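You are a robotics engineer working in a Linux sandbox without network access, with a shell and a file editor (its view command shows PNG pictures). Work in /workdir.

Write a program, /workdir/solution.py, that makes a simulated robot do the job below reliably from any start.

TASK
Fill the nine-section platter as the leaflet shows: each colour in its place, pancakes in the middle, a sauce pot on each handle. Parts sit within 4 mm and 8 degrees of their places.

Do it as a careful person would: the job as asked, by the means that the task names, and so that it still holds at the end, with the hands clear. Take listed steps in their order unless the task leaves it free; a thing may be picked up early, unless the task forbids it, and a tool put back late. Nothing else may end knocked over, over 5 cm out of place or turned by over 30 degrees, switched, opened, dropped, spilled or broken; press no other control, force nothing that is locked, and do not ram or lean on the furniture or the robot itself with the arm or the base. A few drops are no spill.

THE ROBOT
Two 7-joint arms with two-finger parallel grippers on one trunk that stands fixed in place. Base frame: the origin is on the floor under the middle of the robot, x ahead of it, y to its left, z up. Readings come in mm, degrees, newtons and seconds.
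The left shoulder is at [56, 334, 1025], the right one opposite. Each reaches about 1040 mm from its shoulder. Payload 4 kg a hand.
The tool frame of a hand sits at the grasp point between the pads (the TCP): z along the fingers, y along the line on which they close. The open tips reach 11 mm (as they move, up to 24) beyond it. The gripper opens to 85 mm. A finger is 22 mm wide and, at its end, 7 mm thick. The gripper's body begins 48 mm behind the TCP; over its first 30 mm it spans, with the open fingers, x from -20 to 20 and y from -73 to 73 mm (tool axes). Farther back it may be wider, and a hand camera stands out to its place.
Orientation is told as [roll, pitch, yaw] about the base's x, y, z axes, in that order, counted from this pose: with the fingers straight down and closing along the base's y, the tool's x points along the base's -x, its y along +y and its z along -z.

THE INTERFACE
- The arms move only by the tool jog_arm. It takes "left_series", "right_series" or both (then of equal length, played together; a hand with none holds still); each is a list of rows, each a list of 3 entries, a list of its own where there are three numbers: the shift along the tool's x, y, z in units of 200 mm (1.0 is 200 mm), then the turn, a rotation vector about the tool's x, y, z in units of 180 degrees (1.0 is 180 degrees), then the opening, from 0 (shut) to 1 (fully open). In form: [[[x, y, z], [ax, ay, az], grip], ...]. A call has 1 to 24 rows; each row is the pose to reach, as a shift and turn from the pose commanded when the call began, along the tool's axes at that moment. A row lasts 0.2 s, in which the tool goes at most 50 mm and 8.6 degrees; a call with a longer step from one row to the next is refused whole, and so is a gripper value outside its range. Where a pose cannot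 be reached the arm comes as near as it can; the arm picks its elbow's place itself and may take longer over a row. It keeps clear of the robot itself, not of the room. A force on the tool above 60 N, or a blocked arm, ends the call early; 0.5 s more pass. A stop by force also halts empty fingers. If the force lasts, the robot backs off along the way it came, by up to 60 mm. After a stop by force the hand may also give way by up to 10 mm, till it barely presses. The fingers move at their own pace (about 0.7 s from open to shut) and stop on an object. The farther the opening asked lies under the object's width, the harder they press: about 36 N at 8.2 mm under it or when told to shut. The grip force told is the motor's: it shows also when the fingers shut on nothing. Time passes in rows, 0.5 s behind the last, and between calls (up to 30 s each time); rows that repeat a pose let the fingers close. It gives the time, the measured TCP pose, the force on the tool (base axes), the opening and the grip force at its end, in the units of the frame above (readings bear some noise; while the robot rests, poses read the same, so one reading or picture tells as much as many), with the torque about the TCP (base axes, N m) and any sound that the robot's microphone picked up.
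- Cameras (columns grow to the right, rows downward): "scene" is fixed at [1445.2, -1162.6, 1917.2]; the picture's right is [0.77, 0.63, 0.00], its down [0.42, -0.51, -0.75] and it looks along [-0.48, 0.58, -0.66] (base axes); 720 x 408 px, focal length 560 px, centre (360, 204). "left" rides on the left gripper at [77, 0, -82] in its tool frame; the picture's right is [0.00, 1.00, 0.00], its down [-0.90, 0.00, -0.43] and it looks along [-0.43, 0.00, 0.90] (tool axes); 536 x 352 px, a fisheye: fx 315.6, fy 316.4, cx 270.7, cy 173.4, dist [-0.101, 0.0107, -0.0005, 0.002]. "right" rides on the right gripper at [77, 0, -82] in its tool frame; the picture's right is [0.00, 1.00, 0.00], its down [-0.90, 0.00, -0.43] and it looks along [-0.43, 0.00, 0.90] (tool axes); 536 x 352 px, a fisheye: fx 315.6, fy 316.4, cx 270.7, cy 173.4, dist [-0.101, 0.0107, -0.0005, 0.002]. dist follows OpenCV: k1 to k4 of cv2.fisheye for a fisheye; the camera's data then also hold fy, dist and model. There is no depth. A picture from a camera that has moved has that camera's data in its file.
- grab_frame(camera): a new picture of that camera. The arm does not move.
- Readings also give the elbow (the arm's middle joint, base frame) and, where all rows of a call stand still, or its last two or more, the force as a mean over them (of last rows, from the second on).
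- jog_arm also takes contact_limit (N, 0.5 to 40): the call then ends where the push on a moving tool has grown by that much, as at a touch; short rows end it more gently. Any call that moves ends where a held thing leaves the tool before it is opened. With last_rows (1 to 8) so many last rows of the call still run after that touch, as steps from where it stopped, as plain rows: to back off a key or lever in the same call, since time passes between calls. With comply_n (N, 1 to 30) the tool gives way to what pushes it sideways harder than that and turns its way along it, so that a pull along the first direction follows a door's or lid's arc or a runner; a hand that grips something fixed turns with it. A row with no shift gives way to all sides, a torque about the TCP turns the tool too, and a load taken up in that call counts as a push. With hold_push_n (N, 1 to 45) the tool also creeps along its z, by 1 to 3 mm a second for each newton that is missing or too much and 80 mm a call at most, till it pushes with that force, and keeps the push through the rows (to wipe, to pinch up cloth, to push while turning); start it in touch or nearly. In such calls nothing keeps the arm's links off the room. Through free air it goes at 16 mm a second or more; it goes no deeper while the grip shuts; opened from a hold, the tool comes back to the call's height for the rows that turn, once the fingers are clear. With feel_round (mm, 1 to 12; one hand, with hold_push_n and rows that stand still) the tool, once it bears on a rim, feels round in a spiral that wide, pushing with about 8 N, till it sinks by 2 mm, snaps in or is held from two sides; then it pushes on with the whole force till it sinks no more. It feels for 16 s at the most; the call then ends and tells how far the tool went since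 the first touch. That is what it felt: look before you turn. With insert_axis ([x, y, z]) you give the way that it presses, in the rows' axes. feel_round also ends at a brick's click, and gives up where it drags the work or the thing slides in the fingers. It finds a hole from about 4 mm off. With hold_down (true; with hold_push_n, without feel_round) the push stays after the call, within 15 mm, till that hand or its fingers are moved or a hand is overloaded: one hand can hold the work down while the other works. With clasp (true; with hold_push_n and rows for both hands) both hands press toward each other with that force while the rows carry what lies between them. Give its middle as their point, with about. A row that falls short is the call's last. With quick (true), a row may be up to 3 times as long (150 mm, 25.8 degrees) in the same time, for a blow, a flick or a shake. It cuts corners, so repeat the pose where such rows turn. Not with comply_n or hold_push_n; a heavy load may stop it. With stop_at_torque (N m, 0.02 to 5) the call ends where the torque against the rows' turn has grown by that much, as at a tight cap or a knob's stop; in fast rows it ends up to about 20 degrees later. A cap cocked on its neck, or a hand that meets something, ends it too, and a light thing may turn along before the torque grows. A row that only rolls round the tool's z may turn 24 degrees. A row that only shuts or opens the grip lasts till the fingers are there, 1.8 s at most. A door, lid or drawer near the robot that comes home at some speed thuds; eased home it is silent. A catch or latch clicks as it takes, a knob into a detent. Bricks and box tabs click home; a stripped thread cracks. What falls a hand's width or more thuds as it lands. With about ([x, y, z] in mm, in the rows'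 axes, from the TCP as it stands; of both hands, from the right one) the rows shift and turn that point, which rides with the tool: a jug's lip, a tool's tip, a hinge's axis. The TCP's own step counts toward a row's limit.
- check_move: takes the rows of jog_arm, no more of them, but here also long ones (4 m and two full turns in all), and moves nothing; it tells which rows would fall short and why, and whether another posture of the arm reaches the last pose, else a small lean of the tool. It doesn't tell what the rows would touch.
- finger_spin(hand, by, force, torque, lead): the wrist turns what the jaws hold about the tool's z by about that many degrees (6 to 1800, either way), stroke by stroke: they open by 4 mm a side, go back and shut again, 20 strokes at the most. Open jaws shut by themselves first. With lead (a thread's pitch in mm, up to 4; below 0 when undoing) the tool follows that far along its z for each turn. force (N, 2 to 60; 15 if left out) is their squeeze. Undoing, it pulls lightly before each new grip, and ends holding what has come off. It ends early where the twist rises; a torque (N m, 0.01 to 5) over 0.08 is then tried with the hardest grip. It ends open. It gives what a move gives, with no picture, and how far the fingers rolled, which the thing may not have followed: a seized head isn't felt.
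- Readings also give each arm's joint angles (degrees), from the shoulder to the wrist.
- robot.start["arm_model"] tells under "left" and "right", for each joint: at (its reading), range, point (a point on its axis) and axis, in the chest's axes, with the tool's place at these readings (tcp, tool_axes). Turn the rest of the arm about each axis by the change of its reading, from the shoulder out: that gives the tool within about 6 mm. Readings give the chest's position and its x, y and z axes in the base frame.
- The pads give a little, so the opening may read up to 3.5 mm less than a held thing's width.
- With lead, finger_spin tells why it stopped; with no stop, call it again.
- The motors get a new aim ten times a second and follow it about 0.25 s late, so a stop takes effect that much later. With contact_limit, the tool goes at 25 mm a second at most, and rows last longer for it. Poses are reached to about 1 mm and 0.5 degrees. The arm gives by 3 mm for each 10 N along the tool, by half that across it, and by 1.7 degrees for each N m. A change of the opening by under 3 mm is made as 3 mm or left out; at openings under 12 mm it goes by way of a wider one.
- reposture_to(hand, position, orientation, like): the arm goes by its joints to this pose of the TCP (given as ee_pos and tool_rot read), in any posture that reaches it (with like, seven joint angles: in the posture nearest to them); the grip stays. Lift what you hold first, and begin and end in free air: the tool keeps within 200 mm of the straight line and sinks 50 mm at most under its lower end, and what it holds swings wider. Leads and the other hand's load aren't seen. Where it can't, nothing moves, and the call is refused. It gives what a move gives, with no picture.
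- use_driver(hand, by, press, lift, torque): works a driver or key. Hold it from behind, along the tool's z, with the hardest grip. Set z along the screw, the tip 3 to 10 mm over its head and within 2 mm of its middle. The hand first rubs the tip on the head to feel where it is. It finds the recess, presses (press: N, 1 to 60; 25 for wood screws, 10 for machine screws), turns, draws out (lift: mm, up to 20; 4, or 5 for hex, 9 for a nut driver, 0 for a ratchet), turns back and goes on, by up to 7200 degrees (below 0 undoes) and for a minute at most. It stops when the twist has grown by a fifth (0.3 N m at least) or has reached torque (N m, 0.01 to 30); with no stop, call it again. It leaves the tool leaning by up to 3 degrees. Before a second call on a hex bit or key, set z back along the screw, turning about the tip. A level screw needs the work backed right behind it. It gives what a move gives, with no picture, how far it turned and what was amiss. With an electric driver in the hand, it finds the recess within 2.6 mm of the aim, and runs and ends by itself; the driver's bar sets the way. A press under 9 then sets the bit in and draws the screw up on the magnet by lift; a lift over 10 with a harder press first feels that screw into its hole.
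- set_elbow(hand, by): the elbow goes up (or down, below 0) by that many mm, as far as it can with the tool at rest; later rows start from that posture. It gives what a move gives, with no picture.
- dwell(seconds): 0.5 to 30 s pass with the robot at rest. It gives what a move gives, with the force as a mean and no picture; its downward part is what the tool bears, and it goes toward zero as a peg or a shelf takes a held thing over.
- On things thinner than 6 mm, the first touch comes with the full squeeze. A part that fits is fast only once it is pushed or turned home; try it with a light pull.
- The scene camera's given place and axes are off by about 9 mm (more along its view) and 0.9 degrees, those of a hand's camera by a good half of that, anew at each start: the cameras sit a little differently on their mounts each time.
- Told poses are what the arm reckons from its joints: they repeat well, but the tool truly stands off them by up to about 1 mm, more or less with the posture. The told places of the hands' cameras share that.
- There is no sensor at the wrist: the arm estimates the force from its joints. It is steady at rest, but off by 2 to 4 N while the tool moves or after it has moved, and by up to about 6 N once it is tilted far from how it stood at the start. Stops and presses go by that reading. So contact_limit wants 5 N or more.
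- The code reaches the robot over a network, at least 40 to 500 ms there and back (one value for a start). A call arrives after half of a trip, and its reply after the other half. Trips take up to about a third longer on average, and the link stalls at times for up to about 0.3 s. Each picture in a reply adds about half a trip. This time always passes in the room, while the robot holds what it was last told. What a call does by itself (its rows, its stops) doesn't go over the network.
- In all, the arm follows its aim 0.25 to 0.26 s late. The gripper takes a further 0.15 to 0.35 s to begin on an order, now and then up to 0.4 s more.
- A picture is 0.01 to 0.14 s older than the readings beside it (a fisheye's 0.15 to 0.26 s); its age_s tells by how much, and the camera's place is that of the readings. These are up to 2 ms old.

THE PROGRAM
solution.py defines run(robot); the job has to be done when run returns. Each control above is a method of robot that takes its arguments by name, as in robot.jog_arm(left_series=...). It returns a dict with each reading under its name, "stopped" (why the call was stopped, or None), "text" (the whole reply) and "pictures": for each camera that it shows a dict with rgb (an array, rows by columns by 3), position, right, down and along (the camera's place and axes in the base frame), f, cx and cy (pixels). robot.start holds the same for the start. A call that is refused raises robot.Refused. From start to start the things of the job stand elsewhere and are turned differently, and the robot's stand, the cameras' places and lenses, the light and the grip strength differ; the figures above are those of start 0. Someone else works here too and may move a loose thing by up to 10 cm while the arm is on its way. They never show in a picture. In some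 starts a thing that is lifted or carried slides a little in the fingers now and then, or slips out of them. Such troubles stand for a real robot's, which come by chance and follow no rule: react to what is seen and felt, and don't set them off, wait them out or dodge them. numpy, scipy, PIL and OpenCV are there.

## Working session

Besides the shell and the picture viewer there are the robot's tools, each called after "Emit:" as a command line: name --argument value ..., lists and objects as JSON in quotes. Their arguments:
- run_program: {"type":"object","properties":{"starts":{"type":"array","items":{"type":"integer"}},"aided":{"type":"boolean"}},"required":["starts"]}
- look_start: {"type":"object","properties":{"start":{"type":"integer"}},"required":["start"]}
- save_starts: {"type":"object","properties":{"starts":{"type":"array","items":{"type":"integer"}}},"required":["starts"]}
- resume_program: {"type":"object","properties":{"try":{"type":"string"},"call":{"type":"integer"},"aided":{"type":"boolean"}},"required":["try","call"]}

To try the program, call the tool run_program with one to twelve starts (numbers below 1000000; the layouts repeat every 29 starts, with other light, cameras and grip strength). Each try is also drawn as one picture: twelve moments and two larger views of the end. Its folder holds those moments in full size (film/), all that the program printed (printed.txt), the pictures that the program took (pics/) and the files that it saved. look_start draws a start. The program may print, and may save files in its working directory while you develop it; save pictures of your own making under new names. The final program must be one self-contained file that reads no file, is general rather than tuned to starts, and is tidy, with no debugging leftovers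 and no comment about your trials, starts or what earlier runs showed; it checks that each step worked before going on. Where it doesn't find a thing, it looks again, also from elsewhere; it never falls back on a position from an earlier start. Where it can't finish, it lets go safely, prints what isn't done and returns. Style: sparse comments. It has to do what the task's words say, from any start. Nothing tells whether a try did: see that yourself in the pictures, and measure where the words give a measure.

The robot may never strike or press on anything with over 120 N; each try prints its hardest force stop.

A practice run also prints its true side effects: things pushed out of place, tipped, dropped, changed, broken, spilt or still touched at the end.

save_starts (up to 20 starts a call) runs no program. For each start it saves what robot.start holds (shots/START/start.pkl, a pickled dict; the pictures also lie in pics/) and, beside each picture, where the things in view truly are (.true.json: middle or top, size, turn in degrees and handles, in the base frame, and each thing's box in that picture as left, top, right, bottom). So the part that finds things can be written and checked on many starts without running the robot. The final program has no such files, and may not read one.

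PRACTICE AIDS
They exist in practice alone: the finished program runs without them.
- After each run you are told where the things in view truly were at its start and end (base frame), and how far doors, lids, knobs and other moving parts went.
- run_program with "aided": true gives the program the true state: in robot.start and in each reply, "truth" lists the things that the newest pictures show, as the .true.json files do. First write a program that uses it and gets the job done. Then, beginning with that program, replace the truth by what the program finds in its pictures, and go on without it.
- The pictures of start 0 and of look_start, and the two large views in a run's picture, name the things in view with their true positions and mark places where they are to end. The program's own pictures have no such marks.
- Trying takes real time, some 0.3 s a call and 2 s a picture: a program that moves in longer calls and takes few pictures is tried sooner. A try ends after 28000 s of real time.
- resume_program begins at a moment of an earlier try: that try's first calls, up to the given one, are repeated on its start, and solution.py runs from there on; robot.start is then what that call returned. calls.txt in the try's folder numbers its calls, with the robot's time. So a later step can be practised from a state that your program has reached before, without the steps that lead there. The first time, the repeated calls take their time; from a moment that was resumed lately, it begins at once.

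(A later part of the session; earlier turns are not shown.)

View /workdir/runs/008_start116/film.png

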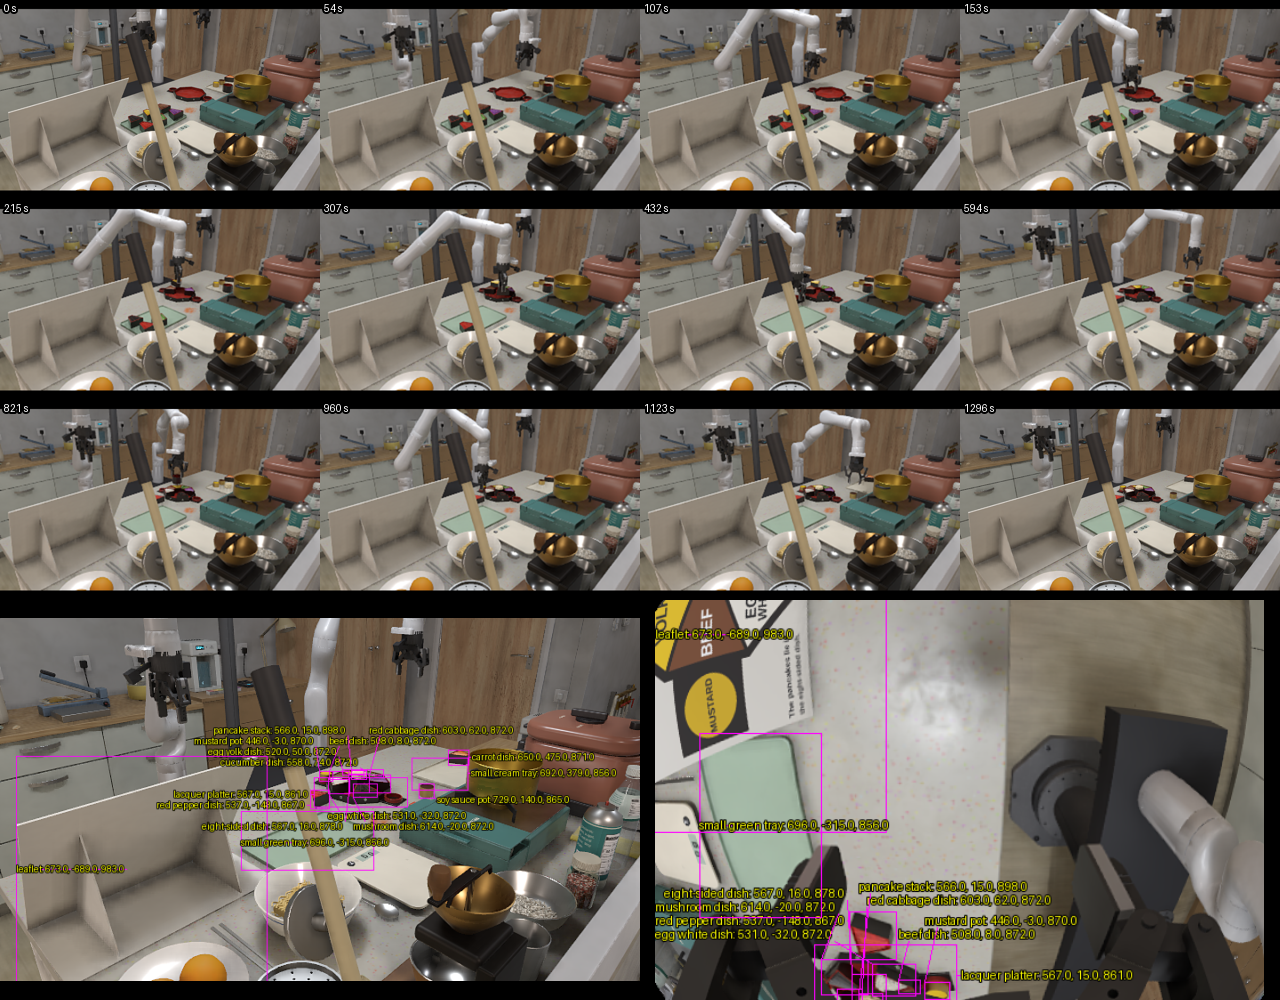

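```bash
cd /workdir && wc -l dev/p*.py dev/dbg.py && cat dev/p1.py
```

```text
  502 dev/p1.py
  211 dev/p2.py
  164 dev/p3.py
  651 dev/p4.py
   56 dev/dbg.py
 1584 total
"""Fill the nine-section platter as its leaflet shows.

The hand cameras calibrate themselves on the fingers and the platter. All things are found by fitting
solid models to the edges in the pictures. Lengths are in mm, angles in degrees, poses are 4x4 matrices.
"""
import collections
import functools
import itertools

import cv2
import numpy as np
from scipy.ndimage import gaussian_filter1d, maximum_filter1d
from scipy.optimize import least_squares, linear_sum_assignment
from scipy.sparse import csr_matrix
from scipy.sparse.csgraph import dijkstra
from scipy.spatial import cKDTree
from scipy.spatial.transform import Rotation


# ---------------------------------------------------------------- poses

def pose(p=(0, 0, 0), yaw=0.0, turn=(0, 0, 0)):
    T = np.eye(4)
    T[:3, :3] = (Rotation.from_rotvec(turn, degrees=True) * Rotation.from_euler('z', yaw, degrees=True)).as_matrix()
    T[:3, 3] = p
    return T


def inv(T):
    return np.linalg.inv(T)


def apply(T, points):
    return np.asarray(points) @ T[:3, :3].T + T[:3, 3]


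def shifted(T, by):
    T = T.copy()
    T[:3, 3] += by
    return T


def raised(T, dz):
    return shifted(T, (0, 0, dz))


def rotvec(T):
    return Rotation.from_matrix(T[:3, :3]).as_rotvec(degrees=True)


def yaw_and_lean(T):
    """Split the turn of T into a yaw and a following lean about a level axis."""
    axis = np.cross([0, 0, 1], T[:3, 2])
    lean = axis / max(np.linalg.norm(axis), 1e-9) * np.degrees(np.arccos(np.clip(T[2, 2], -1, 1)))
    level = pose(turn=-lean) @ T
    return np.degrees(np.arctan2(level[1, 0], level[0, 0])), lean


def yaw_of(T):
    return yaw_and_lean(T)[0]


def tilt_of(T):
    return np.linalg.norm(yaw_and_lean(T)[1])


def levelled(T):
    return pose(T[:3, 3], yaw_of(T))


def wrap(angle, period=360.0):
    return (angle + period / 2) % period - period / 2


def heading(angle):
    return np.array([np.cos(np.radians(angle)), np.sin(np.radians(angle)), 0.0])


def apart(A, B):
    return np.linalg.norm(A[:2, 3] - B[:2, 3])


DOWN = np.diag([-1.0, 1.0, -1.0, 1.0])
CAMERA_MOUNT = pose((77, 0, -81.5), 90) @ pose(turn=(-25.5, 0, 0))


# ---------------------------------------------------------------- solid models

BLACK, RED, DARK_RED = (42, 40, 38), (150, 40, 35), (95, 14, 12)
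LIGHT, GREY, GOLD, DARK_GOLD = (165, 163, 155), (60, 58, 58), (200, 170, 110), (140, 110, 60)
FOODS = {'beef': (94, 60, 41), 'egg yolk': (172, 143, 48), 'cucumber': (85, 122, 60),
         'red cabbage': (85, 45, 98), 'carrot': (168, 98, 38), 'mushroom': (53, 49, 48),
         'red pepper': (148, 43, 36), 'egg white': (160, 157, 149)}
SAUCES = {'mustard': (188, 159, 55), 'soy': (71, 52, 49)}
CENTRE, PANCAKES = 'eight-sided dish', 'pancakes'

COUNTER_HEIGHT = 850.0
PLATTER_FLOOR, SLOT_RADIUS, RING_RADIUS, CENTRE_FLOOR = 5.0, 58.5, 121.5, 31.0


def log_colour(rgb):
    return np.log(np.asarray(rgb, np.float32) + 20)


def ngon(apothem, n, centre=(0, 0)):
    a = (np.arange(n) + 0.5) * 2 * np.pi / n
    return apothem / np.cos(np.pi / n) * np.c_[np.cos(a), np.sin(a)] + centre


def rect(xs, ys):
    (x0, x1), (y0, y1) = sorted(xs), sorted(ys)
    return np.array([[x0, y0], [x1, y0], [x1, y1], [x0, y1]], float)


def sides(polygon):
    along = np.roll(polygon, -1, 0) - polygon
    normals = along[:, ::-1] * (1, -1) / np.linalg.norm(along, axis=1)[:, None]
    return normals, (normals * polygon).sum(1)


def inset(polygon, by):
    n, d = sides(polygon)
    return np.array([np.linalg.solve([n[i - 1], n[i]], [d[i - 1] - by, d[i] - by]) for i in range(len(n))])


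def outline(polygon, z, spacing):
    """Points along a level polygon, with their tangents."""
    points, tangents = [], []
    for a, b in zip(polygon, np.roll(polygon, -1, 0)):
        length = np.linalg.norm(b - a)
        n = max(1, int(round(length / spacing)))
        for f in (np.arange(n) + 1) / (n + 1):
            points.append([*(a + (b - a) * f), z])
            tangents.append([*((b - a) / length), 0])
    return np.array(points), np.array(tangents)


class Prism:
    def __init__(self, polygon, z0, z1):
        self.polygon, self.z0, self.z1 = polygon, z0, z1
        n, d = sides(polygon)
        self.normals = np.vstack([np.c_[n, np.zeros(len(n))], (0, 0, 1), (0, 0, -1)])
        self.offsets = np.r_[d, z1, -z0]

    def cross(self, origin, rays):
        """Where rays enter, whether through the top, where they leave, whether through the bottom."""
        rate = rays @ self.normals.T + 1e-12
        t = (self.offsets - self.normals @ origin) / rate
        enter, leave = np.where(rate < 0, t, -np.inf), np.where(rate > 0, t, np.inf)
        top = len(self.polygon)
        return enter.max(1), enter.argmax(1) == top, leave.min(1), leave.argmin(1) == top + 1

    def planes(self, points):
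        return points @ self.normals.T - self.offsets


class Cup:
    """An upright prism, hollow down to `floor` within `hollow`. Colours: wall, rim, lining, floor."""

    def __init__(self, polygon, z0, z1, colours, hollow=None, floor=None):
        self.outer = Prism(polygon, z0, z1)
        self.inner = None if hollow is None else Prism(hollow, floor, z1)
        self.colours = log_colour(colours if len(colours) == 4 else list(colours) + [colours[-1]] * (4 - len(colours)))
        self.middle = np.r_[polygon.mean(0), (z0 + z1) / 2]
        self.radius = np.hypot(np.linalg.norm(polygon - polygon.mean(0), axis=1).max(), (z1 - z0) / 2)

    def cast(self, origin, rays):
        to = self.middle - origin
        near = np.flatnonzero(to @ to - (rays @ to) ** 2 < self.radius ** 2)
        t, top, leave, _ = self.outer.cross(origin, rays[near])
        hit, face = (t < leave) & (t > 0), top.astype(int)
        if self.inner is not None:
            enter, open_top, leave, bottom = self.inner.cross(origin, rays[near])
            inside = top & open_top & (enter < leave)
            t, face = np.where(inside, leave, t), np.where(inside, 2 + bottom, face)
        return near[hit], t[hit], self.colours[face[hit]]

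    def distance(self, points):
        d = self.outer.planes(points)
        level, upright = d[:, :-2].max(1), d[:, -2:].max(1)
        d = np.where((level > 0) & (upright > 0), np.hypot(level, upright), np.maximum(level, upright))
        if self.inner is not None:
            d = np.maximum(d, -np.delete(self.inner.planes(points), -2, 1).max(1))
        return d

    def edges(self, spacing):
        o, i = self.outer, self.inner
        found = [outline(o.polygon, o.z1, spacing), outline(o.polygon, o.z0, spacing)]
        if i is not None:
            found.append(outline(i.polygon, i.z1, spacing))
            if i.z1 - i.z0 > 5:
                found.append(outline(i.polygon, i.z0, 2 * spacing))
        if len(o.polygon) <= 8 and o.z1 - o.z0 > 10:
            points = np.array([[*corner, z] for corner in o.polygon for z in np.arange(o.z0 + 2, o.z1 - 1, spacing)])
            found.append((points, np.tile([0.0, 0, 1], (len(points), 1))))
        return found


class Body:
    """A rigid thing; its frame lies in the middle of its foot. `symmetry` is the least turn that changes nothing."""

    def __init__(self, name, kind, cups, symmetry=360, spacing=3.0, T=None):
        self.name, self.kind, self.cups, self.symmetry, self.T = name, kind, cups, symmetry, T
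        self.height, self.held, self.grip = cups[0].outer.z1, False, None
        self.radius = max(np.linalg.norm(cup.outer.polygon, axis=1).max() for cup in cups)
        if spacing:
            self.points, self.tangents = (np.vstack(a) for a in zip(*[e for cup in cups for e in cup.edges(spacing)]))

    def at(self, T):
        other = object.__new__(Body)
        other.__dict__.update(self.__dict__, T=T)
        return other

    def distance(self, points):
        local = apply(inv(self.T), points)
        return np.min([cup.distance(local) for cup in self.cups], 0)

    def top(self):
        return self.T[2, 3] + self.height + self.radius * np.sin(np.radians(tilt_of(self.T)))


def make_platter():
    cups = [Cup(ngon(93, 8), 0, 22, [BLACK, BLACK, DARK_RED, RED], ngon(88, 8), PLATTER_FLOOR)]
    for s in (1, -1):
        ring = (s * RING_RADIUS, 0)
        cups.append(Cup(rect((s * 92, s * 149.5), (-30, 30)), 0, 5, [BLACK]))
        cups.append(Cup(ngon(25.7, 28, ring), 5, 16, [DARK_RED, RED, DARK_RED, BLACK], ngon(22.1, 28, ring), 5.01))
    return Body('platter', 'platter', cups, 180, 6.0)


def make_parts():
    wedge = np.array([[-28.4, -11.9], [28.4, -35.4], [28.4, 35.4], [-28.4, 11.9]])
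    parts = [Body(name, 'wedge', [Cup(wedge, 3.6, 33.6, [BLACK, RED, food], inset(wedge, 2.7), 32.6)])
             for name, food in FOODS.items()]
    parts.append(Body(CENTRE, 'centre',
                      [Cup(ngon(29, 8), 1.2, 46, [BLACK, BLACK, DARK_RED, RED], ngon(26, 8), CENTRE_FLOOR)], 45))
    parts.append(Body(PANCAKES, 'stack', [Cup(ngon(22.9, 36), 4, 26, [(135, 112, 72), (189, 178, 145)])], 0))
    parts += [Body(name, 'pot', [Cup(ngon(20.9, 36), 1.6, 29, [DARK_GOLD, GOLD, GOLD, sauce], ngon(18.6, 36), 27)], 0)
              for name, sauce in SAUCES.items()]
    return {part.name: part for part in parts}


def finger_tip(gap):
    """How far the tips reach beyond the TCP: they swing forward as they close."""
    return np.sqrt(57.5 ** 2 - (gap / 2 - 5.5) ** 2) - 33


def hand_boxes(gap):
    """The hand in the tool frame as (x range, y range, z range): pads, their holders, linkages, body, camera."""
    g, tip = gap / 2, finger_tip(gap)
    finger = [((-11, 11), (g, g + 7), (tip - 37.5, tip)),
              ((-8, 8), (g + 7, g + 14), (tip - 38, tip - 5)),
              ((-16, 16), (g, g + 31), (tip - 58, tip - 37))]
    boxes = [(x, (s * y[0], s * y[1]), z) for x, y, z in finger for s in (1, -1)]
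    return boxes + [((-20, 20), (-70, 70), (-95, -48)), ((-46, 46), (-46, 46), (-260, -85)),
                    ((46, 100), (-24, 24), (-170, -66))]


def make_hand(gap, T):
    return Body('hand', 'hand', [Cup(rect(x, y), *z, [GREY]) for x, y, z in hand_boxes(gap)[:6]], spacing=0, T=T)


def make_pads(gap, T):
    """The pads with their rounded ends, and those of their edges that stand out against what lies below."""
    g, end, corner = gap / 2 - 0.1, finger_tip(gap) - 1.3, finger_tip(gap) - 4.55
    cups = [Cup(rect(xs, (s * g, s * (g + 7.4))), end - 36, z, [GREY])
            for s in (1, -1) for xs, z in (((-10.6, 11), corner), ((-7, 6), end))]
    body = Body('hand', 'hand', cups, spacing=0, T=T)
    lines = [((-5.5, g, end), (5, g, end), 12), ((11, g + 1.5, corner), (11, g + 6, corner), 12),
             ((-10.6, g, end - 7), (-10.6, g, end - 29), 14)]
    points = np.vstack([np.linspace(a, b, n) for a, b, n in lines])
    tangents = np.vstack([np.tile(np.subtract(b, a) / np.linalg.norm(np.subtract(b, a)), (n, 1)) for a, b, n in lines])
    body.points, body.tangents = (np.vstack([a, a * (1, -1, 1)]) for a in (points, tangents))
    return body


def cast(bodies, origin, rays):
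    """Distance and log colour of what each ray meets first."""
    depth, colour = np.full(len(rays), np.inf), np.tile(log_colour(LIGHT), (len(rays), 1))
    for body in bodies:
        o, d = apply(inv(body.T), origin), rays @ body.T[:3, :3]
        for cup in body.cups:
            i, t, c = cup.cast(o, d)
            nearer = t < depth[i]
            depth[i[nearer]], colour[i[nearer]] = t[nearer], c[nearer]
    return depth, colour


# ---------------------------------------------------------------- pictures

class View:
    """A picture from a hand's camera. The camera's mount and white balance are those of `arm` at the time of use."""

    def __init__(self, arm, picture, tool, gap):
        self.arm, self.tool, self.gap = arm, tool, gap
        self.rgb = np.asarray(picture['rgb'], np.float32)
        self.focal = np.array([picture['f'], picture.get('fy', picture['f'])])
        self.centre = np.array([picture['cx'], picture['cy']])
        self.lens = np.r_[np.asarray(picture['dist'])[::-1], 1]
        self.hand, self.mask = make_hand(gap, tool), None

    def balance(self):
        """Gains that turn the counter's colour into LIGHT."""
        return (np.array(LIGHT) / self.arm.white).astype(np.float32)

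    def camera(self):
        return self.tool @ self.arm.mount

    def project(self, points, camera=None):
        q = apply(inv(self.camera() if camera is None else camera), points)
        r = np.hypot(q[..., 0], q[..., 1]) + 1e-9
        angle = np.arctan2(r, q[..., 2])
        return q[..., :2] * (angle * np.polyval(self.lens, angle ** 2) / r)[..., None] * self.focal + self.centre

    def rays(self, uv):
        q = (uv - self.centre) / self.focal
        angle = r = np.linalg.norm(q, axis=1) + 1e-9
        for _ in range(10):
            angle = r / np.polyval(self.lens, angle ** 2)
        camera = self.camera()
        return camera[:3, 3], np.c_[q * (np.sin(angle) / r)[:, None], np.cos(angle)] @ camera[:3, :3].T

    def inside(self, uv, margin=5):
        size = np.array(self.rgb.shape[1::-1])
        return (((uv > margin) & (uv < size - 1 - margin)).all(-1)
                & (np.linalg.norm(uv - size / 2, axis=-1) < 0.565 * size[0]))

    def sample(self, uv):
        return cv2.remap(self.rgb, uv.astype(np.float32), None, cv2.INTER_LINEAR, borderMode=cv2.BORDER_REPLICATE)

    def open_pixels(self):
        """Mask of the pixels that the hand leaves free."""
        if self.mask is None:
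            self.mask = self.unhidden([self.hand])
        return self.mask

    def unhidden(self, bodies):
        h, w = self.rgb.shape[:2]
        uv = np.stack(np.meshgrid(np.arange(1.5, w, 4), np.arange(1.5, h, 4)), -1)
        free = np.isinf(cast(bodies, *self.rays(uv.reshape(-1, 2)))[0]).reshape(uv.shape[:2]) & self.inside(uv, 1)
        return cv2.resize(cv2.erode(free.astype(np.uint8), np.ones((3, 3))), (w, h), interpolation=cv2.INTER_NEAREST)

    def background(self):
        """The colour of the brighter half of the picture, which is mostly counter."""
        pixels = self.rgb[::4, ::4][self.open_pixels()[::4, ::4] > 0]
        return np.median(pixels[pixels.min(1) >= np.median(pixels.min(1))], 0)

    def from_above(self, xs, ys, z):
        """The level plane z as a map, indexed [x, y], and where the picture shows it."""
        uv = self.project(np.stack(np.broadcast_arrays(xs[:, None], ys[None], z), -1)).astype(np.float32)
        return self.sample(uv), cv2.remap(self.open_pixels(), uv, None, cv2.INTER_NEAREST) > 0


# ---------------------------------------------------------------- fitting models to edges

class Edges:
    """The visible edge points of a body in one view, and how well each fits when moved across its edge."""
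    STEP = 0.5

    def __init__(self, view, body, others, reach):
        points = apply(body.T, body.points)
        uv = view.project(points)
        along = view.project(points + 0.5 * body.tangents @ body.T[:3, :3].T) - uv
        along /= np.linalg.norm(along, axis=1)[:, None] + 1e-9
        across = along[:, ::-1] * (1, -1)
        i = np.flatnonzero(view.inside(uv))

        probes = uv[i, None] + across[i, None] * np.array([-1.6, -0.4, 0.4, 1.6])[:, None]
        origin, rays = view.rays(probes.reshape(-1, 2))
        depth, colour = cast([body] + others, origin, rays)
        depth, colour = depth.reshape(-1, 4), colour.reshape(-1, 4, 3)
        away = np.linalg.norm(points[i] - origin, axis=1)[:, None]
        change = colour[:, 2] - colour[:, 1]
        change = change - 0.6 * change.mean(1, keepdims=True)
        contrast = np.linalg.norm(change, axis=1)
        keep = ((np.abs(depth[:, 1:3] - away).min(1) < 2.5) & ((depth[:, 1:3] - away).min(1) > -4) & (contrast > 0.1)
                & (colour[:, 0] == colour[:, 1]).all(1) & (colour[:, 2] == colour[:, 3]).all(1))
        if body.kind != 'hand':
            wide = uv[i, None] + across[i, None] * np.array([-4, 4])[:, None]
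            keep &= np.isinf(cast([view.hand], *view.rays(wide.reshape(-1, 2)))[0]).reshape(-1, 2).all(1)
        i, change, contrast = i[keep], change[keep], contrast[keep]
        self.view, self.local, self.uv, self.across = view, body.points[i], uv[i], across[i]
        self.offsets = np.arange(-reach - 2, reach + 2.01, self.STEP)
        self.response = np.zeros((len(i), len(self.offsets)))
        if len(i):
            line = self.uv[:, None] + self.across[:, None] * self.offsets[:, None]
            profile = sum(view.sample(line + k * along[i, None]) for k in (-1.5, 0, 1.5)) / 3
            slope = gaussian_filter1d(profile, 1.3, axis=1, order=1) / (gaussian_filter1d(profile, 6, axis=1) + 20)
            slope *= 3 / self.STEP
            if body.kind in ('pot', 'stack'):  # glare and shade turn their edges either way
                self.response = np.linalg.norm(slope - 0.6 * slope.mean(2, keepdims=True), axis=2) / 0.07
            else:
                step = (slope * (change / contrast[:, None])[:, None]).sum(2)
                self.response = np.maximum(step, 0) / np.minimum(0.5 * contrast, 0.25)[:, None]

    def moves(self, T):
        return ((self.view.project(apply(T, self.local)) - self.uv) * self.across).sum(1)

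    def peaks(self, around, width):
        """For each point the best edge near the offset `around`, and its strength from 0 to 1."""
        r, rows = self.response, np.arange(len(self.response))
        is_peak = np.zeros(r.shape, bool)
        is_peak[:, 1:-1] = (r[:, 1:-1] >= r[:, :-2]) & (r[:, 1:-1] > r[:, 2:])
        merit = is_peak * np.sqrt(r) * np.exp(-0.5 * ((self.offsets - around[:, None]) / width) ** 2)
        k = np.clip(merit.argmax(1), 1, r.shape[1] - 2)
        a, b, c = r[rows, k - 1], r[rows, k], r[rows, k + 1]
        fine = np.clip(0.5 * (a - c) / np.minimum(a - 2 * b + c, -1e-9), -0.5, 0.5)
        return self.offsets[k] + fine * self.STEP, np.clip(b * 1.3 - 0.3, 0, 1) * is_peak[rows, k]


class Fit:
    """The pose of a body that best explains the edges in some views.

    `spread` says how far off the body's present pose may be: mm along and degrees about the axes of `frame`.
    `quality` is the share of its visible edges that were found, `count` their number.
    """

    def __init__(self, body, views, others, spread, frame=None):
        self.start, self.spread = body.T, np.maximum(np.asarray(spread, float), 1e-3)
        self.axes = np.eye(3) if frame is None else frame[:3, :3]
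        self.pivot = apply(body.T, (0, 0, body.height * (body.kind != 'hand')))
        if body.symmetry == 0 and frame is None:
            self.spread[5] = 1e-3
        self.T, self.quality, self.count, self.edges = body.T, 0.0, 0, []
        x = np.zeros(6)
        distance = min(np.linalg.norm(view.camera()[:3, 3] - self.pivot) for view in views)
        slack = self.spread[:3].max() + np.radians(self.spread[3:].max()) * body.radius * 0.5
        for search, reach in ((1.0, 4 + 2.5 * slack * 320 / distance), (0.25, 6), (0, 3)):
            self.edges = [Edges(view, body.at(self.posed(x)), others, int(min(reach, 45))) for view in views]
            self.edges = [e for e in self.edges if len(e.uv)]
            self.count = sum(len(e.uv) for e in self.edges)
            if self.count < 12:
                self.quality = 0.0
                return
            J = np.stack([np.concatenate([e.moves(self.posed(x + 0.05 * d)) for e in self.edges]) / 0.05
                          for d in np.eye(6)], 1)
            x = x + self.refine(J, x, self.search(J, x, search) if search else np.zeros(6))
        self.T = self.posed(x)

    def posed(self, x):
        return pose(self.pivot + self.axes @ x[:3], turn=self.axes @ x[3:]) @ pose(-self.pivot) @ self.start

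    def search(self, J, x, scale):
        response = np.minimum(np.vstack([e.response for e in self.edges]), 1).astype(np.float32)
        rows, middle = np.arange(len(response)), (response.shape[1] - 1) / 2
        random = np.random.default_rng(0)
        best = np.zeros((1, 6))
        for width, share, n in ((7, 1.0, 2400), (5, 0.3, 1200), (3, 0.1, 600)):
            tries = best[np.arange(n) % len(best)] + random.normal(size=(n, 6)) * self.spread * share * scale
            tries = np.vstack([best, tries])
            k = np.rint(tries @ J.T / Edges.STEP + middle).astype(int)
            near = gaussian_filter1d(maximum_filter1d(response, width, axis=1), width / 4, axis=1)
            near[:, [0, -1]] = 0
            score = near[rows, np.clip(k, 0, response.shape[1] - 1)].mean(1)
            score -= 0.004 * (((x + tries) / self.spread) ** 2).sum(1)
            best = tries[np.argsort(-score)[:12]]
        return best[0]

    def refine(self, J, x, step):
        splits = np.cumsum([len(e.uv) for e in self.edges])[:-1]
        prior = np.diag(4 / self.spread ** 2)
        for width in (1.6, 1.2, 0.9, 0.8):
            self.matches = [e.peaks(now, width) for e, now in zip(self.edges, np.split(J @ step, splits))]
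            offset, strength = (np.concatenate(a) for a in zip(*self.matches))
            for _ in range(2):
                weight = strength / (1 + ((offset - J @ step) / (0.7 * width)) ** 2) ** 2
                step = np.linalg.solve(J.T @ (J * weight[:, None]) + prior, J.T @ (weight * offset) - prior @ x)
        self.quality = float(np.mean(strength / (1 + (offset - J @ step) ** 4)))
        return step

    def found_edges(self):
        """Per view: points of the body, where their edge was seen, the edge's normal and a weight."""
        return [(e.view, e.local, e.uv + e.across * offset[:, None], e.across, np.sqrt(strength))
                for e, (offset, strength) in zip(self.edges, self.matches)]


def calibrate(arm, views, platter):
    """Correct the camera's mount from views of the fingers and the platter; gives the platter's pose or None."""
    T = platter.T
    for shift, turn in ((6.0, 0.6), (0.7, 0.2)):
        pads = [Fit(make_pads(v.gap, v.tool), [v], [], [shift] * 3 + [turn] * 3, v.tool) for v in views]
        plates = [Fit(platter.at(T), [v], [], [1.2 * shift] * 3 + [turn, turn, 4 * turn]) for v in views]
        pads, plates = ([f.found_edges()[0] for f in fits if f.quality > 0.4] for fits in (pads, plates))
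        if not pads or len(plates) < 2:
            return None

        def unpack(x, base=T):
            return pose(x[:3]) @ pose(CAMERA_MOUNT[:3, 3], turn=x[3:6]) @ pose(-CAMERA_MOUNT[:3, 3]) @ CAMERA_MOUNT, \
                pose(base[:3, 3] + x[6:9], yaw_of(base) + x[9])

        def errors(x):
            mount, plate = unpack(x)
            out = [x[:6] / (12, 12, 12, 1, 1, 1)]
            for group, on_hand in ((pads, True), (plates, False)):
                for view, local, uv, across, weight in group:
                    seen = view.project(apply(view.tool if on_hand else plate, local), view.tool @ mount)
                    out.append(((seen - uv) * across).sum(1) * weight)
            return np.concatenate(out)

        x = least_squares(errors, np.zeros(10), loss='soft_l1', f_scale=1.0).x
        arm.mount, T = unpack(least_squares(errors, x, loss='cauchy', f_scale=0.6).x)
    return T
```

```bash
cd /workdir && cat dev/p2.py dev/p3.py
```

```text
# ---------------------------------------------------------------- finding things

REDDER, DARKER, YELLOWER = np.array([[1, -1, 0], [0, -0.5, 0], [1.2, 1.2, -2.4]], np.float32)
COLOUR_LIMIT = {'platter': np.inf, 'wedge': 0.6, 'centre': np.inf, 'stack': 0.65, 'pot': 1.0}
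QUALITY_LIMIT = {'platter': 0.55, 'wedge': 0.5, 'centre': 0.55, 'stack': 0.45, 'pot': 0.5}


def search_pattern(body):
    """What shows a body from above: height, map cell, polygons and the colour changes met on entering them."""
    cup = body.cups[0]
    if body.kind == 'platter':
        return 11, 4.0, [c.outer.polygon for c in body.cups if len(c.outer.polygon) <= 8], [DARKER]
    if body.kind == 'wedge':
        return body.height, 1.5, [cup.outer.polygon], [REDDER]
    if body.kind == 'centre':
        return body.height, 1.5, [cup.inner.polygon], [REDDER]
    if body.kind == 'pot':
        return body.height, 1.5, [ngon(19.7, 24)], [DARKER, YELLOWER]
    return body.height, 1.5, [ngon(22.5, 24)], [-DARKER, YELLOWER]


def proposals(view, body, ground, most):
    """Poses at which the outline of an upright body matches the picture, the best first."""
    height, cell, polygons, changes = search_pattern(body)
    camera = view.camera()
    middle = camera[:3, 3] + camera[:3, 2] * (ground - camera[2, 3]) / camera[2, 2]
    xs, ys = (middle[k] + np.arange(-270, 270, cell) for k in (0, 1))
    rgb, seen = view.from_above(xs, ys, ground + height)
    colour = cv2.GaussianBlur(log_colour(rgb * view.balance()), (0, 0), 0.6)
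    slopes = [np.gradient(colour @ change) for change in changes]
    found = [outline(polygon, 0, 4 * cell) for polygon in polygons]
    points, tangents = (np.vstack(a)[:, :2] for a in zip(*found))
    inward = np.degrees(np.arctan2(tangents[:, 0], -tangents[:, 1]))

    pad, responses = int(body.radius / cell) + 2, []
    for angle in np.radians(np.arange(0, 360, 15)):
        c, s = np.float32([np.cos(angle), np.sin(angle)])
        r = np.max([gx * c + gy * s - 0.7 * np.abs(gy * c - gx * s) for gx, gy in slopes], 0)
        r = cv2.blur(cv2.dilate(np.clip(r / 0.06 - 0.15, 0, 1), np.ones((3, 3))), (2, 2))
        responses.append(np.pad(np.where(seen, r, np.float32(0.2)), pad))
    yaws, scores = np.arange(0, max(body.symmetry, 1), 7.5), []
    for yaw in yaws:
        cells = np.rint(points @ pose(yaw=yaw)[:2, :2].T / cell + 0.5).astype(int) + pad
        bins = np.rint((inward + yaw) / 15).astype(int) % 24
        scores.append(sum(responses[b][i:i + len(xs), j:j + len(ys)] for b, (i, j) in zip(bins, cells)) / len(cells))
    score, turn, poses = np.max(scores, 0), np.argmax(scores, 0), []
    while len(poses) < most and score.max() > 0.5:
        i, j = np.unravel_index(score.argmax(), score.shape)
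        poses.append(pose((xs[i], ys[j], ground), yaws[turn[i, j]]))
        score[np.hypot(xs[:, None] - xs[i], ys - ys[j]) < 0.4 * body.radius] = 0
    return poses


def colour_gap(a, b):
    """How much two log colours differ; brightness counts less than hue."""
    change = a - b
    return float(np.linalg.norm(change - 0.6 * change.mean()))


def colour_gaps(view, body, others, kin):
    """For each of `kin`, how far the top of `body` is from its colour; None if too little of it shows."""
    cup = body.cups[0]
    top = cup.outer if cup.inner is None else cup.inner
    flat = np.vstack([outline(top.polygon * k, body.height - 1, 4)[0] for k in (0.3, 0.5, 0.7)])
    points = apply(body.T, flat)
    uv = view.project(points)
    origin, rays = view.rays(uv)
    shown = view.inside(uv) & (cast(others + [view.hand], origin, rays)[0] > np.linalg.norm(points - origin, axis=1))
    if shown.mean() < 0.4:
        return None
    colours = log_colour(view.sample(uv[shown, None])[:, 0] * view.balance())
    grain = 10 * np.abs(np.diff(colours.mean(1))).mean() if body.kind in ('pot', 'stack') else 0
    return {k.name: colour_gap(np.median(colours, 0), k.cups[0].colours[3]) + grain for k in kin}


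class Sighting:
    """A thing seen in a view; `gaps` tells how badly its colour suits each name."""

    def __init__(self, view, fit, gaps):
        self.T, self.quality, self.gaps = fit.T, fit.quality, gaps
        self.weight = fit.quality ** 2 / np.linalg.norm(view.camera()[:3, 3] - fit.T[:3, 3]) ** 2


def sightings(views, kin, others, ground):
    """All upright things of one kind that the views show, each once."""
    found = []
    for view in views:
        for T in proposals(view, kin[0], ground, 2 * len(kin) + 3):
            gaps = colour_gaps(view, kin[0].at(T), others, kin)
            if gaps is None or min(gaps.values()) > COLOUR_LIMIT[kin[0].kind]:
                continue
            body = min(kin, key=lambda k: gaps[k.name]).at(T)
            slack = 6 if body.kind == 'platter' else 2.5
            fit = Fit(body, [view], others, [slack, slack, 1.2 * slack, 0.5, 0.5, 3.5])
            if fit.quality > QUALITY_LIMIT[body.kind] and fit.count > 0.25 * len(body.points):
                found.append(Sighting(view, fit, gaps))
    distinct = []
    while found:
        best = max(found, key=lambda s: s.weight)
        same = [s for s in found if apart(s.T, best.T) < kin[0].radius]
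        best.gaps = {name: np.mean([s.gaps[name] for s in same]) for name in best.gaps}
        found = [s for s in found if s not in same]
        distinct.append(best)
    return distinct


class Counter:
    """A map of where the counter is bare: things on it and its own border show as edges in most views."""
    CELL = 2.0

    def __init__(self, views, ground, platter):
        self.xs, self.ys = np.arange(200, 1000, self.CELL), np.arange(-700, 800, self.CELL)
        cells = np.stack(np.broadcast_arrays(self.xs[:, None], self.ys[None], ground), -1)
        votes, looks = np.zeros((2, *cells.shape[:2]))
        for view in views:
            uv = view.project(cells).astype(np.float32)
            free = cv2.erode(view.unhidden([view.hand, platter]), np.ones((11, 11)))
            offset = cells - view.camera()[:3, 3]
            seen = (cv2.remap(free, uv, None, cv2.INTER_NEAREST) > 0) & (np.hypot(*offset.T[:2]).T < -1.3 * offset[..., 2])
            red = cv2.GaussianBlur(log_colour(view.sample(uv)[..., 0]), (0, 0), 0.7)
            sharp = np.hypot(*np.gradient(red - cv2.GaussianBlur(red, (0, 0), 3))) > 0.022
            votes += seen & (cv2.dilate((sharp & seen).astype(np.uint8), np.ones((3, 3))) > 0)
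            looks += seen
        taken = np.where(looks > 0, votes >= 0.5 * looks, self.footprint(platter, platter.T, 45) == 0)
        taken &= self.footprint(platter, platter.T, 12) == 0
        count, labels, stats, _ = cv2.connectedComponentsWithStats(taken.astype(np.uint8))
        self.taken = taken & (stats[labels, cv2.CC_STAT_AREA] > 60)

    def footprint(self, body, T, margin):
        mask = np.zeros((len(self.xs), len(self.ys)), np.uint8)
        for cup in body.cups:
            corners = inset(cup.outer.polygon, -margin) @ T[:2, :2].T + T[:2, 3]
            cv2.fillPoly(mask, [np.rint((corners - (self.xs[0], self.ys[0]))[:, ::-1] / self.CELL).astype(np.int32)], 1)
        return mask


# ---------------------------------------------------------------- the leaflet

class Leaflet:
    """The leaflet as one view shows it. Its frame lies in the drawing's middle: x to the right, y up the sheet."""
    APOTHEM, HANDLE, POT, MIDDLE = 122.5, (198.0, 40.5), 160.5, 134.5

    def __init__(self, view, ground):
        self.view, self.ground = view, ground
        self.open = view.open_pixels()
        light = log_colour(view.rgb).min(2)
        dark, paper = self.border(3.5), self.border(-4.5)
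        body = np.vstack([self.border(d) for d in (3.5, 14, 25)])
        around = np.vstack([self.border(d) for d in (-4.5, -9)])
        camera = view.camera()[:3, 3]
        grid = np.meshgrid(camera[0] + np.arange(150, 480, 14), camera[1] + np.arange(-260, 261, 14),
                           np.arange(-30, 31, 10), 29, 0)
        tries, random = np.stack(grid, -1).reshape(-1, 5).astype(float), np.random.default_rng(0)
        for blur, inner, outer, share in ((4, body[::4], around[::3], 1), (3, body[::2], around[::2], 0.6),
                                          (1.5, dark, paper, 0.35), (1, dark, paper, 0.2), (1, dark, paper, 0.1)):
            soft = cv2.GaussianBlur(light, (0, 0), blur)
            low, high = self.values(soft, tries, inner), self.values(soft, tries, outer)
            score = np.nan_to_num(high - light.mean()).mean(1) - np.nan_to_num(low - light.mean()).mean(1)
            best = tries[np.argsort(-score)[:8]]
            tries = np.vstack([best, np.repeat(best, 150, 0) + random.normal(size=(1200, 5)) * (8, 8, 5, 3, 6) * share])
        self.T = self.frames(best[:1])[0]
        low, high = (self.values(light, best[:1], points)[0] for points in (dark, paper))
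        self.quality = float(np.mean(high - low > 0.5))

    def border(self, depth):
        """Points that lie `depth` inside the drawing's outline."""
        length, half = np.subtract(self.HANDLE, depth)
        points = [heading(a) * (self.APOTHEM - depth) + heading(a + 90) * t
                  for a in (45, 90, 135, 225, 270, 315) for t in np.linspace(-40, 40, 9)]
        for s in (1, -1):
            points += [(s * x, k * half, 0) for x in np.linspace(135, 190, 7) for k in (1, -1)]
            points += [(s * length, y, 0) for y in np.linspace(-32, 32, 7)]
        return np.array(points)

    def frames(self, states):
        """States are x and y of the drawing's middle, yaw, backward lean and rise."""
        T = np.tile(np.eye(4), (len(states), 1, 1))
        T[:, :3, :3] = Rotation.from_euler('xz', np.c_[90 - states[:, 3], states[:, 2] - 90], degrees=True).as_matrix()
        T[:, :3, 3] = np.c_[states[:, :2], self.ground + states[:, 4] + self.MIDDLE * np.cos(np.radians(states[:, 3]))]
        return T

    def values(self, image, states, points):
        T = self.frames(states)
        uv = self.view.project(points @ T[:, :3, :3].transpose(0, 2, 1) + T[:, None, :3, 3]).astype(np.float32)
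        return np.where(cv2.remap(self.open, uv, None, cv2.INTER_NEAREST) > 0,
                        cv2.remap(image, uv, None, cv2.INTER_LINEAR), np.nan)

    def colour(self, points):
        return np.median(self.view.sample(self.view.project(apply(self.T, points))[:, None])[:, 0], 0)

    def layout(self):
        """Each part's place in the platter's frame, or None where the colours are in doubt."""
        white = 190 / self.colour(self.border(-7))
        places = {CENTRE: pose((0, 0, PLATTER_FLOOR)), PANCAKES: pose((0, 0, PLATTER_FLOOR + CENTRE_FLOOR))}
        section = [(r, t * r, 0) for r in np.linspace(50, 108, 12) for t in np.linspace(-0.3, 0.3, 9)]
        pot = [(self.POT, 0, 0) + heading(a) * r for a in range(0, 360, 15) for r in (14, 20, 26)]
        for colours, patch, radius in ((FOODS, section, SLOT_RADIUS), (SAUCES, pot, RING_RADIUS)):
            turns = [pose(yaw=a) for a in np.arange(len(colours)) * 360 / len(colours)]
            seen = [log_colour(self.colour(apply(turn, patch)) * white) for turn in turns]
            cost = np.array([[colour_gap(s, log_colour(c)) for s in seen] for c in colours.values()])
            for name, row, k in zip(colours, cost, linear_sum_assignment(cost)[1]):
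                if row[k] > min(0.5, row.min() + 0.1):
                    return None
                places[name] = turns[k] @ pose((radius, 0, PLATTER_FLOOR))
        return places

    def obstacle(self):
        cups = [Cup(rect((-213, 213), (-135, 168)), -8, 4, [LIGHT]), Cup(rect((-130, 130), (-135, 100)), -130, 0, [LIGHT])]
        return Body('leaflet', 'leaflet', cups, spacing=0, T=self.T)


# ---------------------------------------------------------------- the arms

class Trouble(Exception):
    """A step didn't work out."""


def hand_pose(p, yaw, lean=(0, 0, 0)):
    """The tool's pose. At yaw 0 the fingers close along y and the camera is on the robot's side."""
    return pose(p, yaw, lean) @ DOWN


class Arm:
    REACH, WRIST, LEAST_TWIST, STEP, TURN = 728.0, 309.5, 24.0, 36.0, 8.0

    def __init__(self, robot, side):
        self.robot, self.side, self.sign = robot, side, 1 if side == 'left' else -1
        self.shoulder = np.add(robot.start['chest position'], (60, 330 * self.sign, 0))
        self.mount, self.white, self.opening = CAMERA_MOUNT, np.array(LIGHT, float), 85.0
        self.rest, self.tuned_afar = hand_pose((400, 480 * self.sign, 1140), 90), True
        self.read(robot.start)

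    def read(self, reply):
        self.tool = pose(reply[self.side + '_ee_pos'])
        self.tool[:3, :3] = Rotation.from_euler('xyz', reply[self.side + '_tool_rot'], degrees=True).as_matrix()
        self.tool = self.tool @ DOWN
        self.gap, self.squeeze = reply[self.side + '_finger_gap'], reply[self.side + '_finger_force']
        self.joints = reply[self.side + '_joint angles']

    def call(self, control, **arguments):
        try:
            reply = getattr(self.robot, control)(**arguments)
        except self.robot.Refused as refusal:
            raise Trouble(f'{control} was refused: {refusal}')
        self.read(reply)
        return reply['stopped']

    def look(self):
        return View(self, self.robot.grab_frame(camera=self.side)['pictures'][self.side], self.tool, self.gap)

    def stretch(self, T):
        """From the shoulder to the wrist."""
        return T[:3, 3] - self.WRIST * T[:3, 2] - self.shoulder

    def spare(self, T):
        return self.REACH - np.linalg.norm(self.stretch(T))

    def azimuth(self, T):
        x, y, _ = self.stretch(T)
        return np.degrees(np.arctan2(y, x))

    def twist(self, T):
        """The hand's yaw against the arm, from 0 to 360. The wrist can't turn through 0."""
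        return (yaw_of(T @ DOWN) - self.azimuth(T)) % 360

    def can_turn(self, T):
        return abs(self.twist(T) - 180) < 180 - self.LEAST_TWIST

    def eased(self, T, most=6.0):
        """T, leaned away from the shoulder by up to `most` degrees if that brings it within reach."""
        lean = np.clip(-self.spare(T) / 4.8, 0, most)
        return pose(T[:3, 3], turn=heading(self.azimuth(T) - 90) * lean) @ pose(-T[:3, 3]) @ T

    def path(self, start, end, step=STEP):
        """Poses from start to end, one a row, that begin and end gently."""
        a, b = (np.r_[T[:3, 3], self.azimuth(T) + self.twist(T), yaw_and_lean(T @ DOWN)[1]] for T in (start, end))
        turn = abs(b[3] - a[3]) + np.linalg.norm(b[4:] - a[4:])
        rows = max(np.linalg.norm(b[:3] - a[:3]) / step, turn / self.TURN)
        speeds = np.ones(1) if rows < 0.3 else np.r_[0.3, 0.7, np.ones(max(0, int(np.ceil(rows)) - 2)), 0.7, 0.3]
        return [hand_pose(q[:3], q[3], q[4:]) for q in a + (b - a) * np.cumsum(speeds)[:, None] / speeds.sum()]

    def play(self, poses, **options):
        """Run through poses; gives why the arm stopped early, or None."""
        poses = poses + poses[-1:]
        for chunk in np.array_split(np.arange(len(poses)), -(-len(poses) // 21)):
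            steps = [inv(self.tool) @ poses[i] for i in chunk]
            rows = [[(T[:3, 3] / 200).tolist(), (rotvec(T) / 180).tolist(), self.opening / 85] for T in steps]
            stopped = self.call('jog_arm', **{self.side + '_series': rows}, **options)
            if stopped:
                return stopped
        return None

    def off(self, T):
        """How far the tool is from T, with 1 degree counted as 1.5 mm."""
        error = inv(self.tool) @ T
        return max(np.linalg.norm(error[:3, 3]), 1.5 * np.linalg.norm(rotvec(error)))

    def move(self, *targets, within=4.0):
        legs = zip((self.tool,) + targets, targets)
        stopped = self.play([T for a, b in legs for T in self.path(a, b)])
        for _ in range(2):
            if not stopped and within < self.off(targets[-1]) < 15:
                stopped = self.play(self.path(self.tool, targets[-1]))
        if stopped or self.off(targets[-1]) > 6:
            raise Trouble(f'the {self.side} arm did not arrive: {stopped or "out of reach"}')

    def feel(self, *targets, force=7.0):
        """Move slowly and stop at a touch; gives how far short of the last target the tool is."""
        legs = zip((self.tool,) + targets, targets)
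        self.play([T for a, b in legs for T in self.path(a, b, 10)], contact_limit=force)
        return np.linalg.norm(self.tool[:3, 3] - targets[-1][:3, 3])

    def grip(self, opening):
        self.opening = float(np.clip(opening, 0, 85))
        self.call('jog_arm', **{self.side + '_series': [[[0, 0, 0], [0, 0, 0], self.opening / 85]]})

    def unfold(self):
        """Take the elbow-up posture that all later moves count on."""
        azimuth = self.azimuth(self.rest)
        like = [-self.sign * azimuth, 12, 0, 80, 0, 88, self.sign * (180 - self.twist(self.rest))]
        self.call('reposture_to', hand=self.side, position=self.rest[:3, 3].tolist(),
                  orientation=[0, 0, yaw_of(self.rest @ DOWN)], like=[float(angle) for angle in like])

    def lift_elbow(self):
        if abs(self.joints[2]) > 25:
            self.call('set_elbow', hand=self.side, by=80)


@functools.lru_cache(None)
def hand_points(gap):
    """Points on the hand's surface, in the tool frame."""
    points = []
    for k, box in enumerate(hand_boxes(gap)):
        spacing = 3 if k < 2 else 5 if k < 4 else 12
        axes = [np.linspace(lo, hi, int(abs(hi - lo) / spacing) + 2) for lo, hi in box]
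        grid = np.stack(np.meshgrid(*axes), -1).reshape(-1, 3)
        points.append(grid[((grid == grid.min(0)) | (grid == grid.max(0))).any(1)])
    points = np.vstack(points)
    wrist = (points[:, 2] <= -85) & (points[:, 0] <= 46)
    points[wrist, :2] *= np.minimum(1, 47 / (np.hypot(*points[wrist, :2].T) + 1e-9))[:, None]
    return points


# ---------------------------------------------------------------- ways to hold a part

class Grasp:
    """A way to hold a part. T is the tool's pose in the part's frame; only an `exact` grasp can seat the part."""

    def __init__(self, part, yaw, lean, width, depth, shut, along=0.0, exact=True):
        self.width, self.shut, self.exact = width, shut, exact
        self.wide, self.loose = width + 12, width + 7
        self.cost = abs(lean) * 0.4
        past = (depth / 2 - 11 * abs(np.sin(np.radians(lean)))) / np.cos(np.radians(lean))
        self.T = (pose((along, 0, part.height - depth / 2), yaw) @ pose(turn=(0, lean, 0)) @ DOWN
                  @ pose((0, 0, past - finger_tip(width))))


@functools.lru_cache(None)
def grasps(part):
    slight, strong = (0, 5, -5), (0, 12, -12, 24, -24, 34, -34)
    if part.kind == 'wedge':
        return ([Grasp(part, yaw, lean, 56.8, 13, 51) for yaw in (90, 270) for lean in slight]
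                + [Grasp(part, yaw, lean, 56.8, 19, 51, exact=False) for yaw in (90, 270) for lean in strong[1:]]
                + [Grasp(part, yaw, lean, 55, 19, 47, along=-2, exact=False) for yaw in (0, 180) for lean in strong])
    width, depth, shut, exact = {'centre': (58, 10, 52, slight), 'stack': (43.5, 9, 40, slight),
                                 'pot': (41.8, 13, 37, strong[:3])}[part.kind]
    return ([Grasp(part, 0, lean, width, depth, shut) for lean in exact]
            + [Grasp(part, 0, lean, width, 16, shut, exact=False) for lean in strong])


def equivalents(part, T):
    """The poses in which the part looks the same as at T."""
    return [T @ pose(yaw=yaw) for yaw in np.arange(0, 360, part.symmetry or 15)]
```

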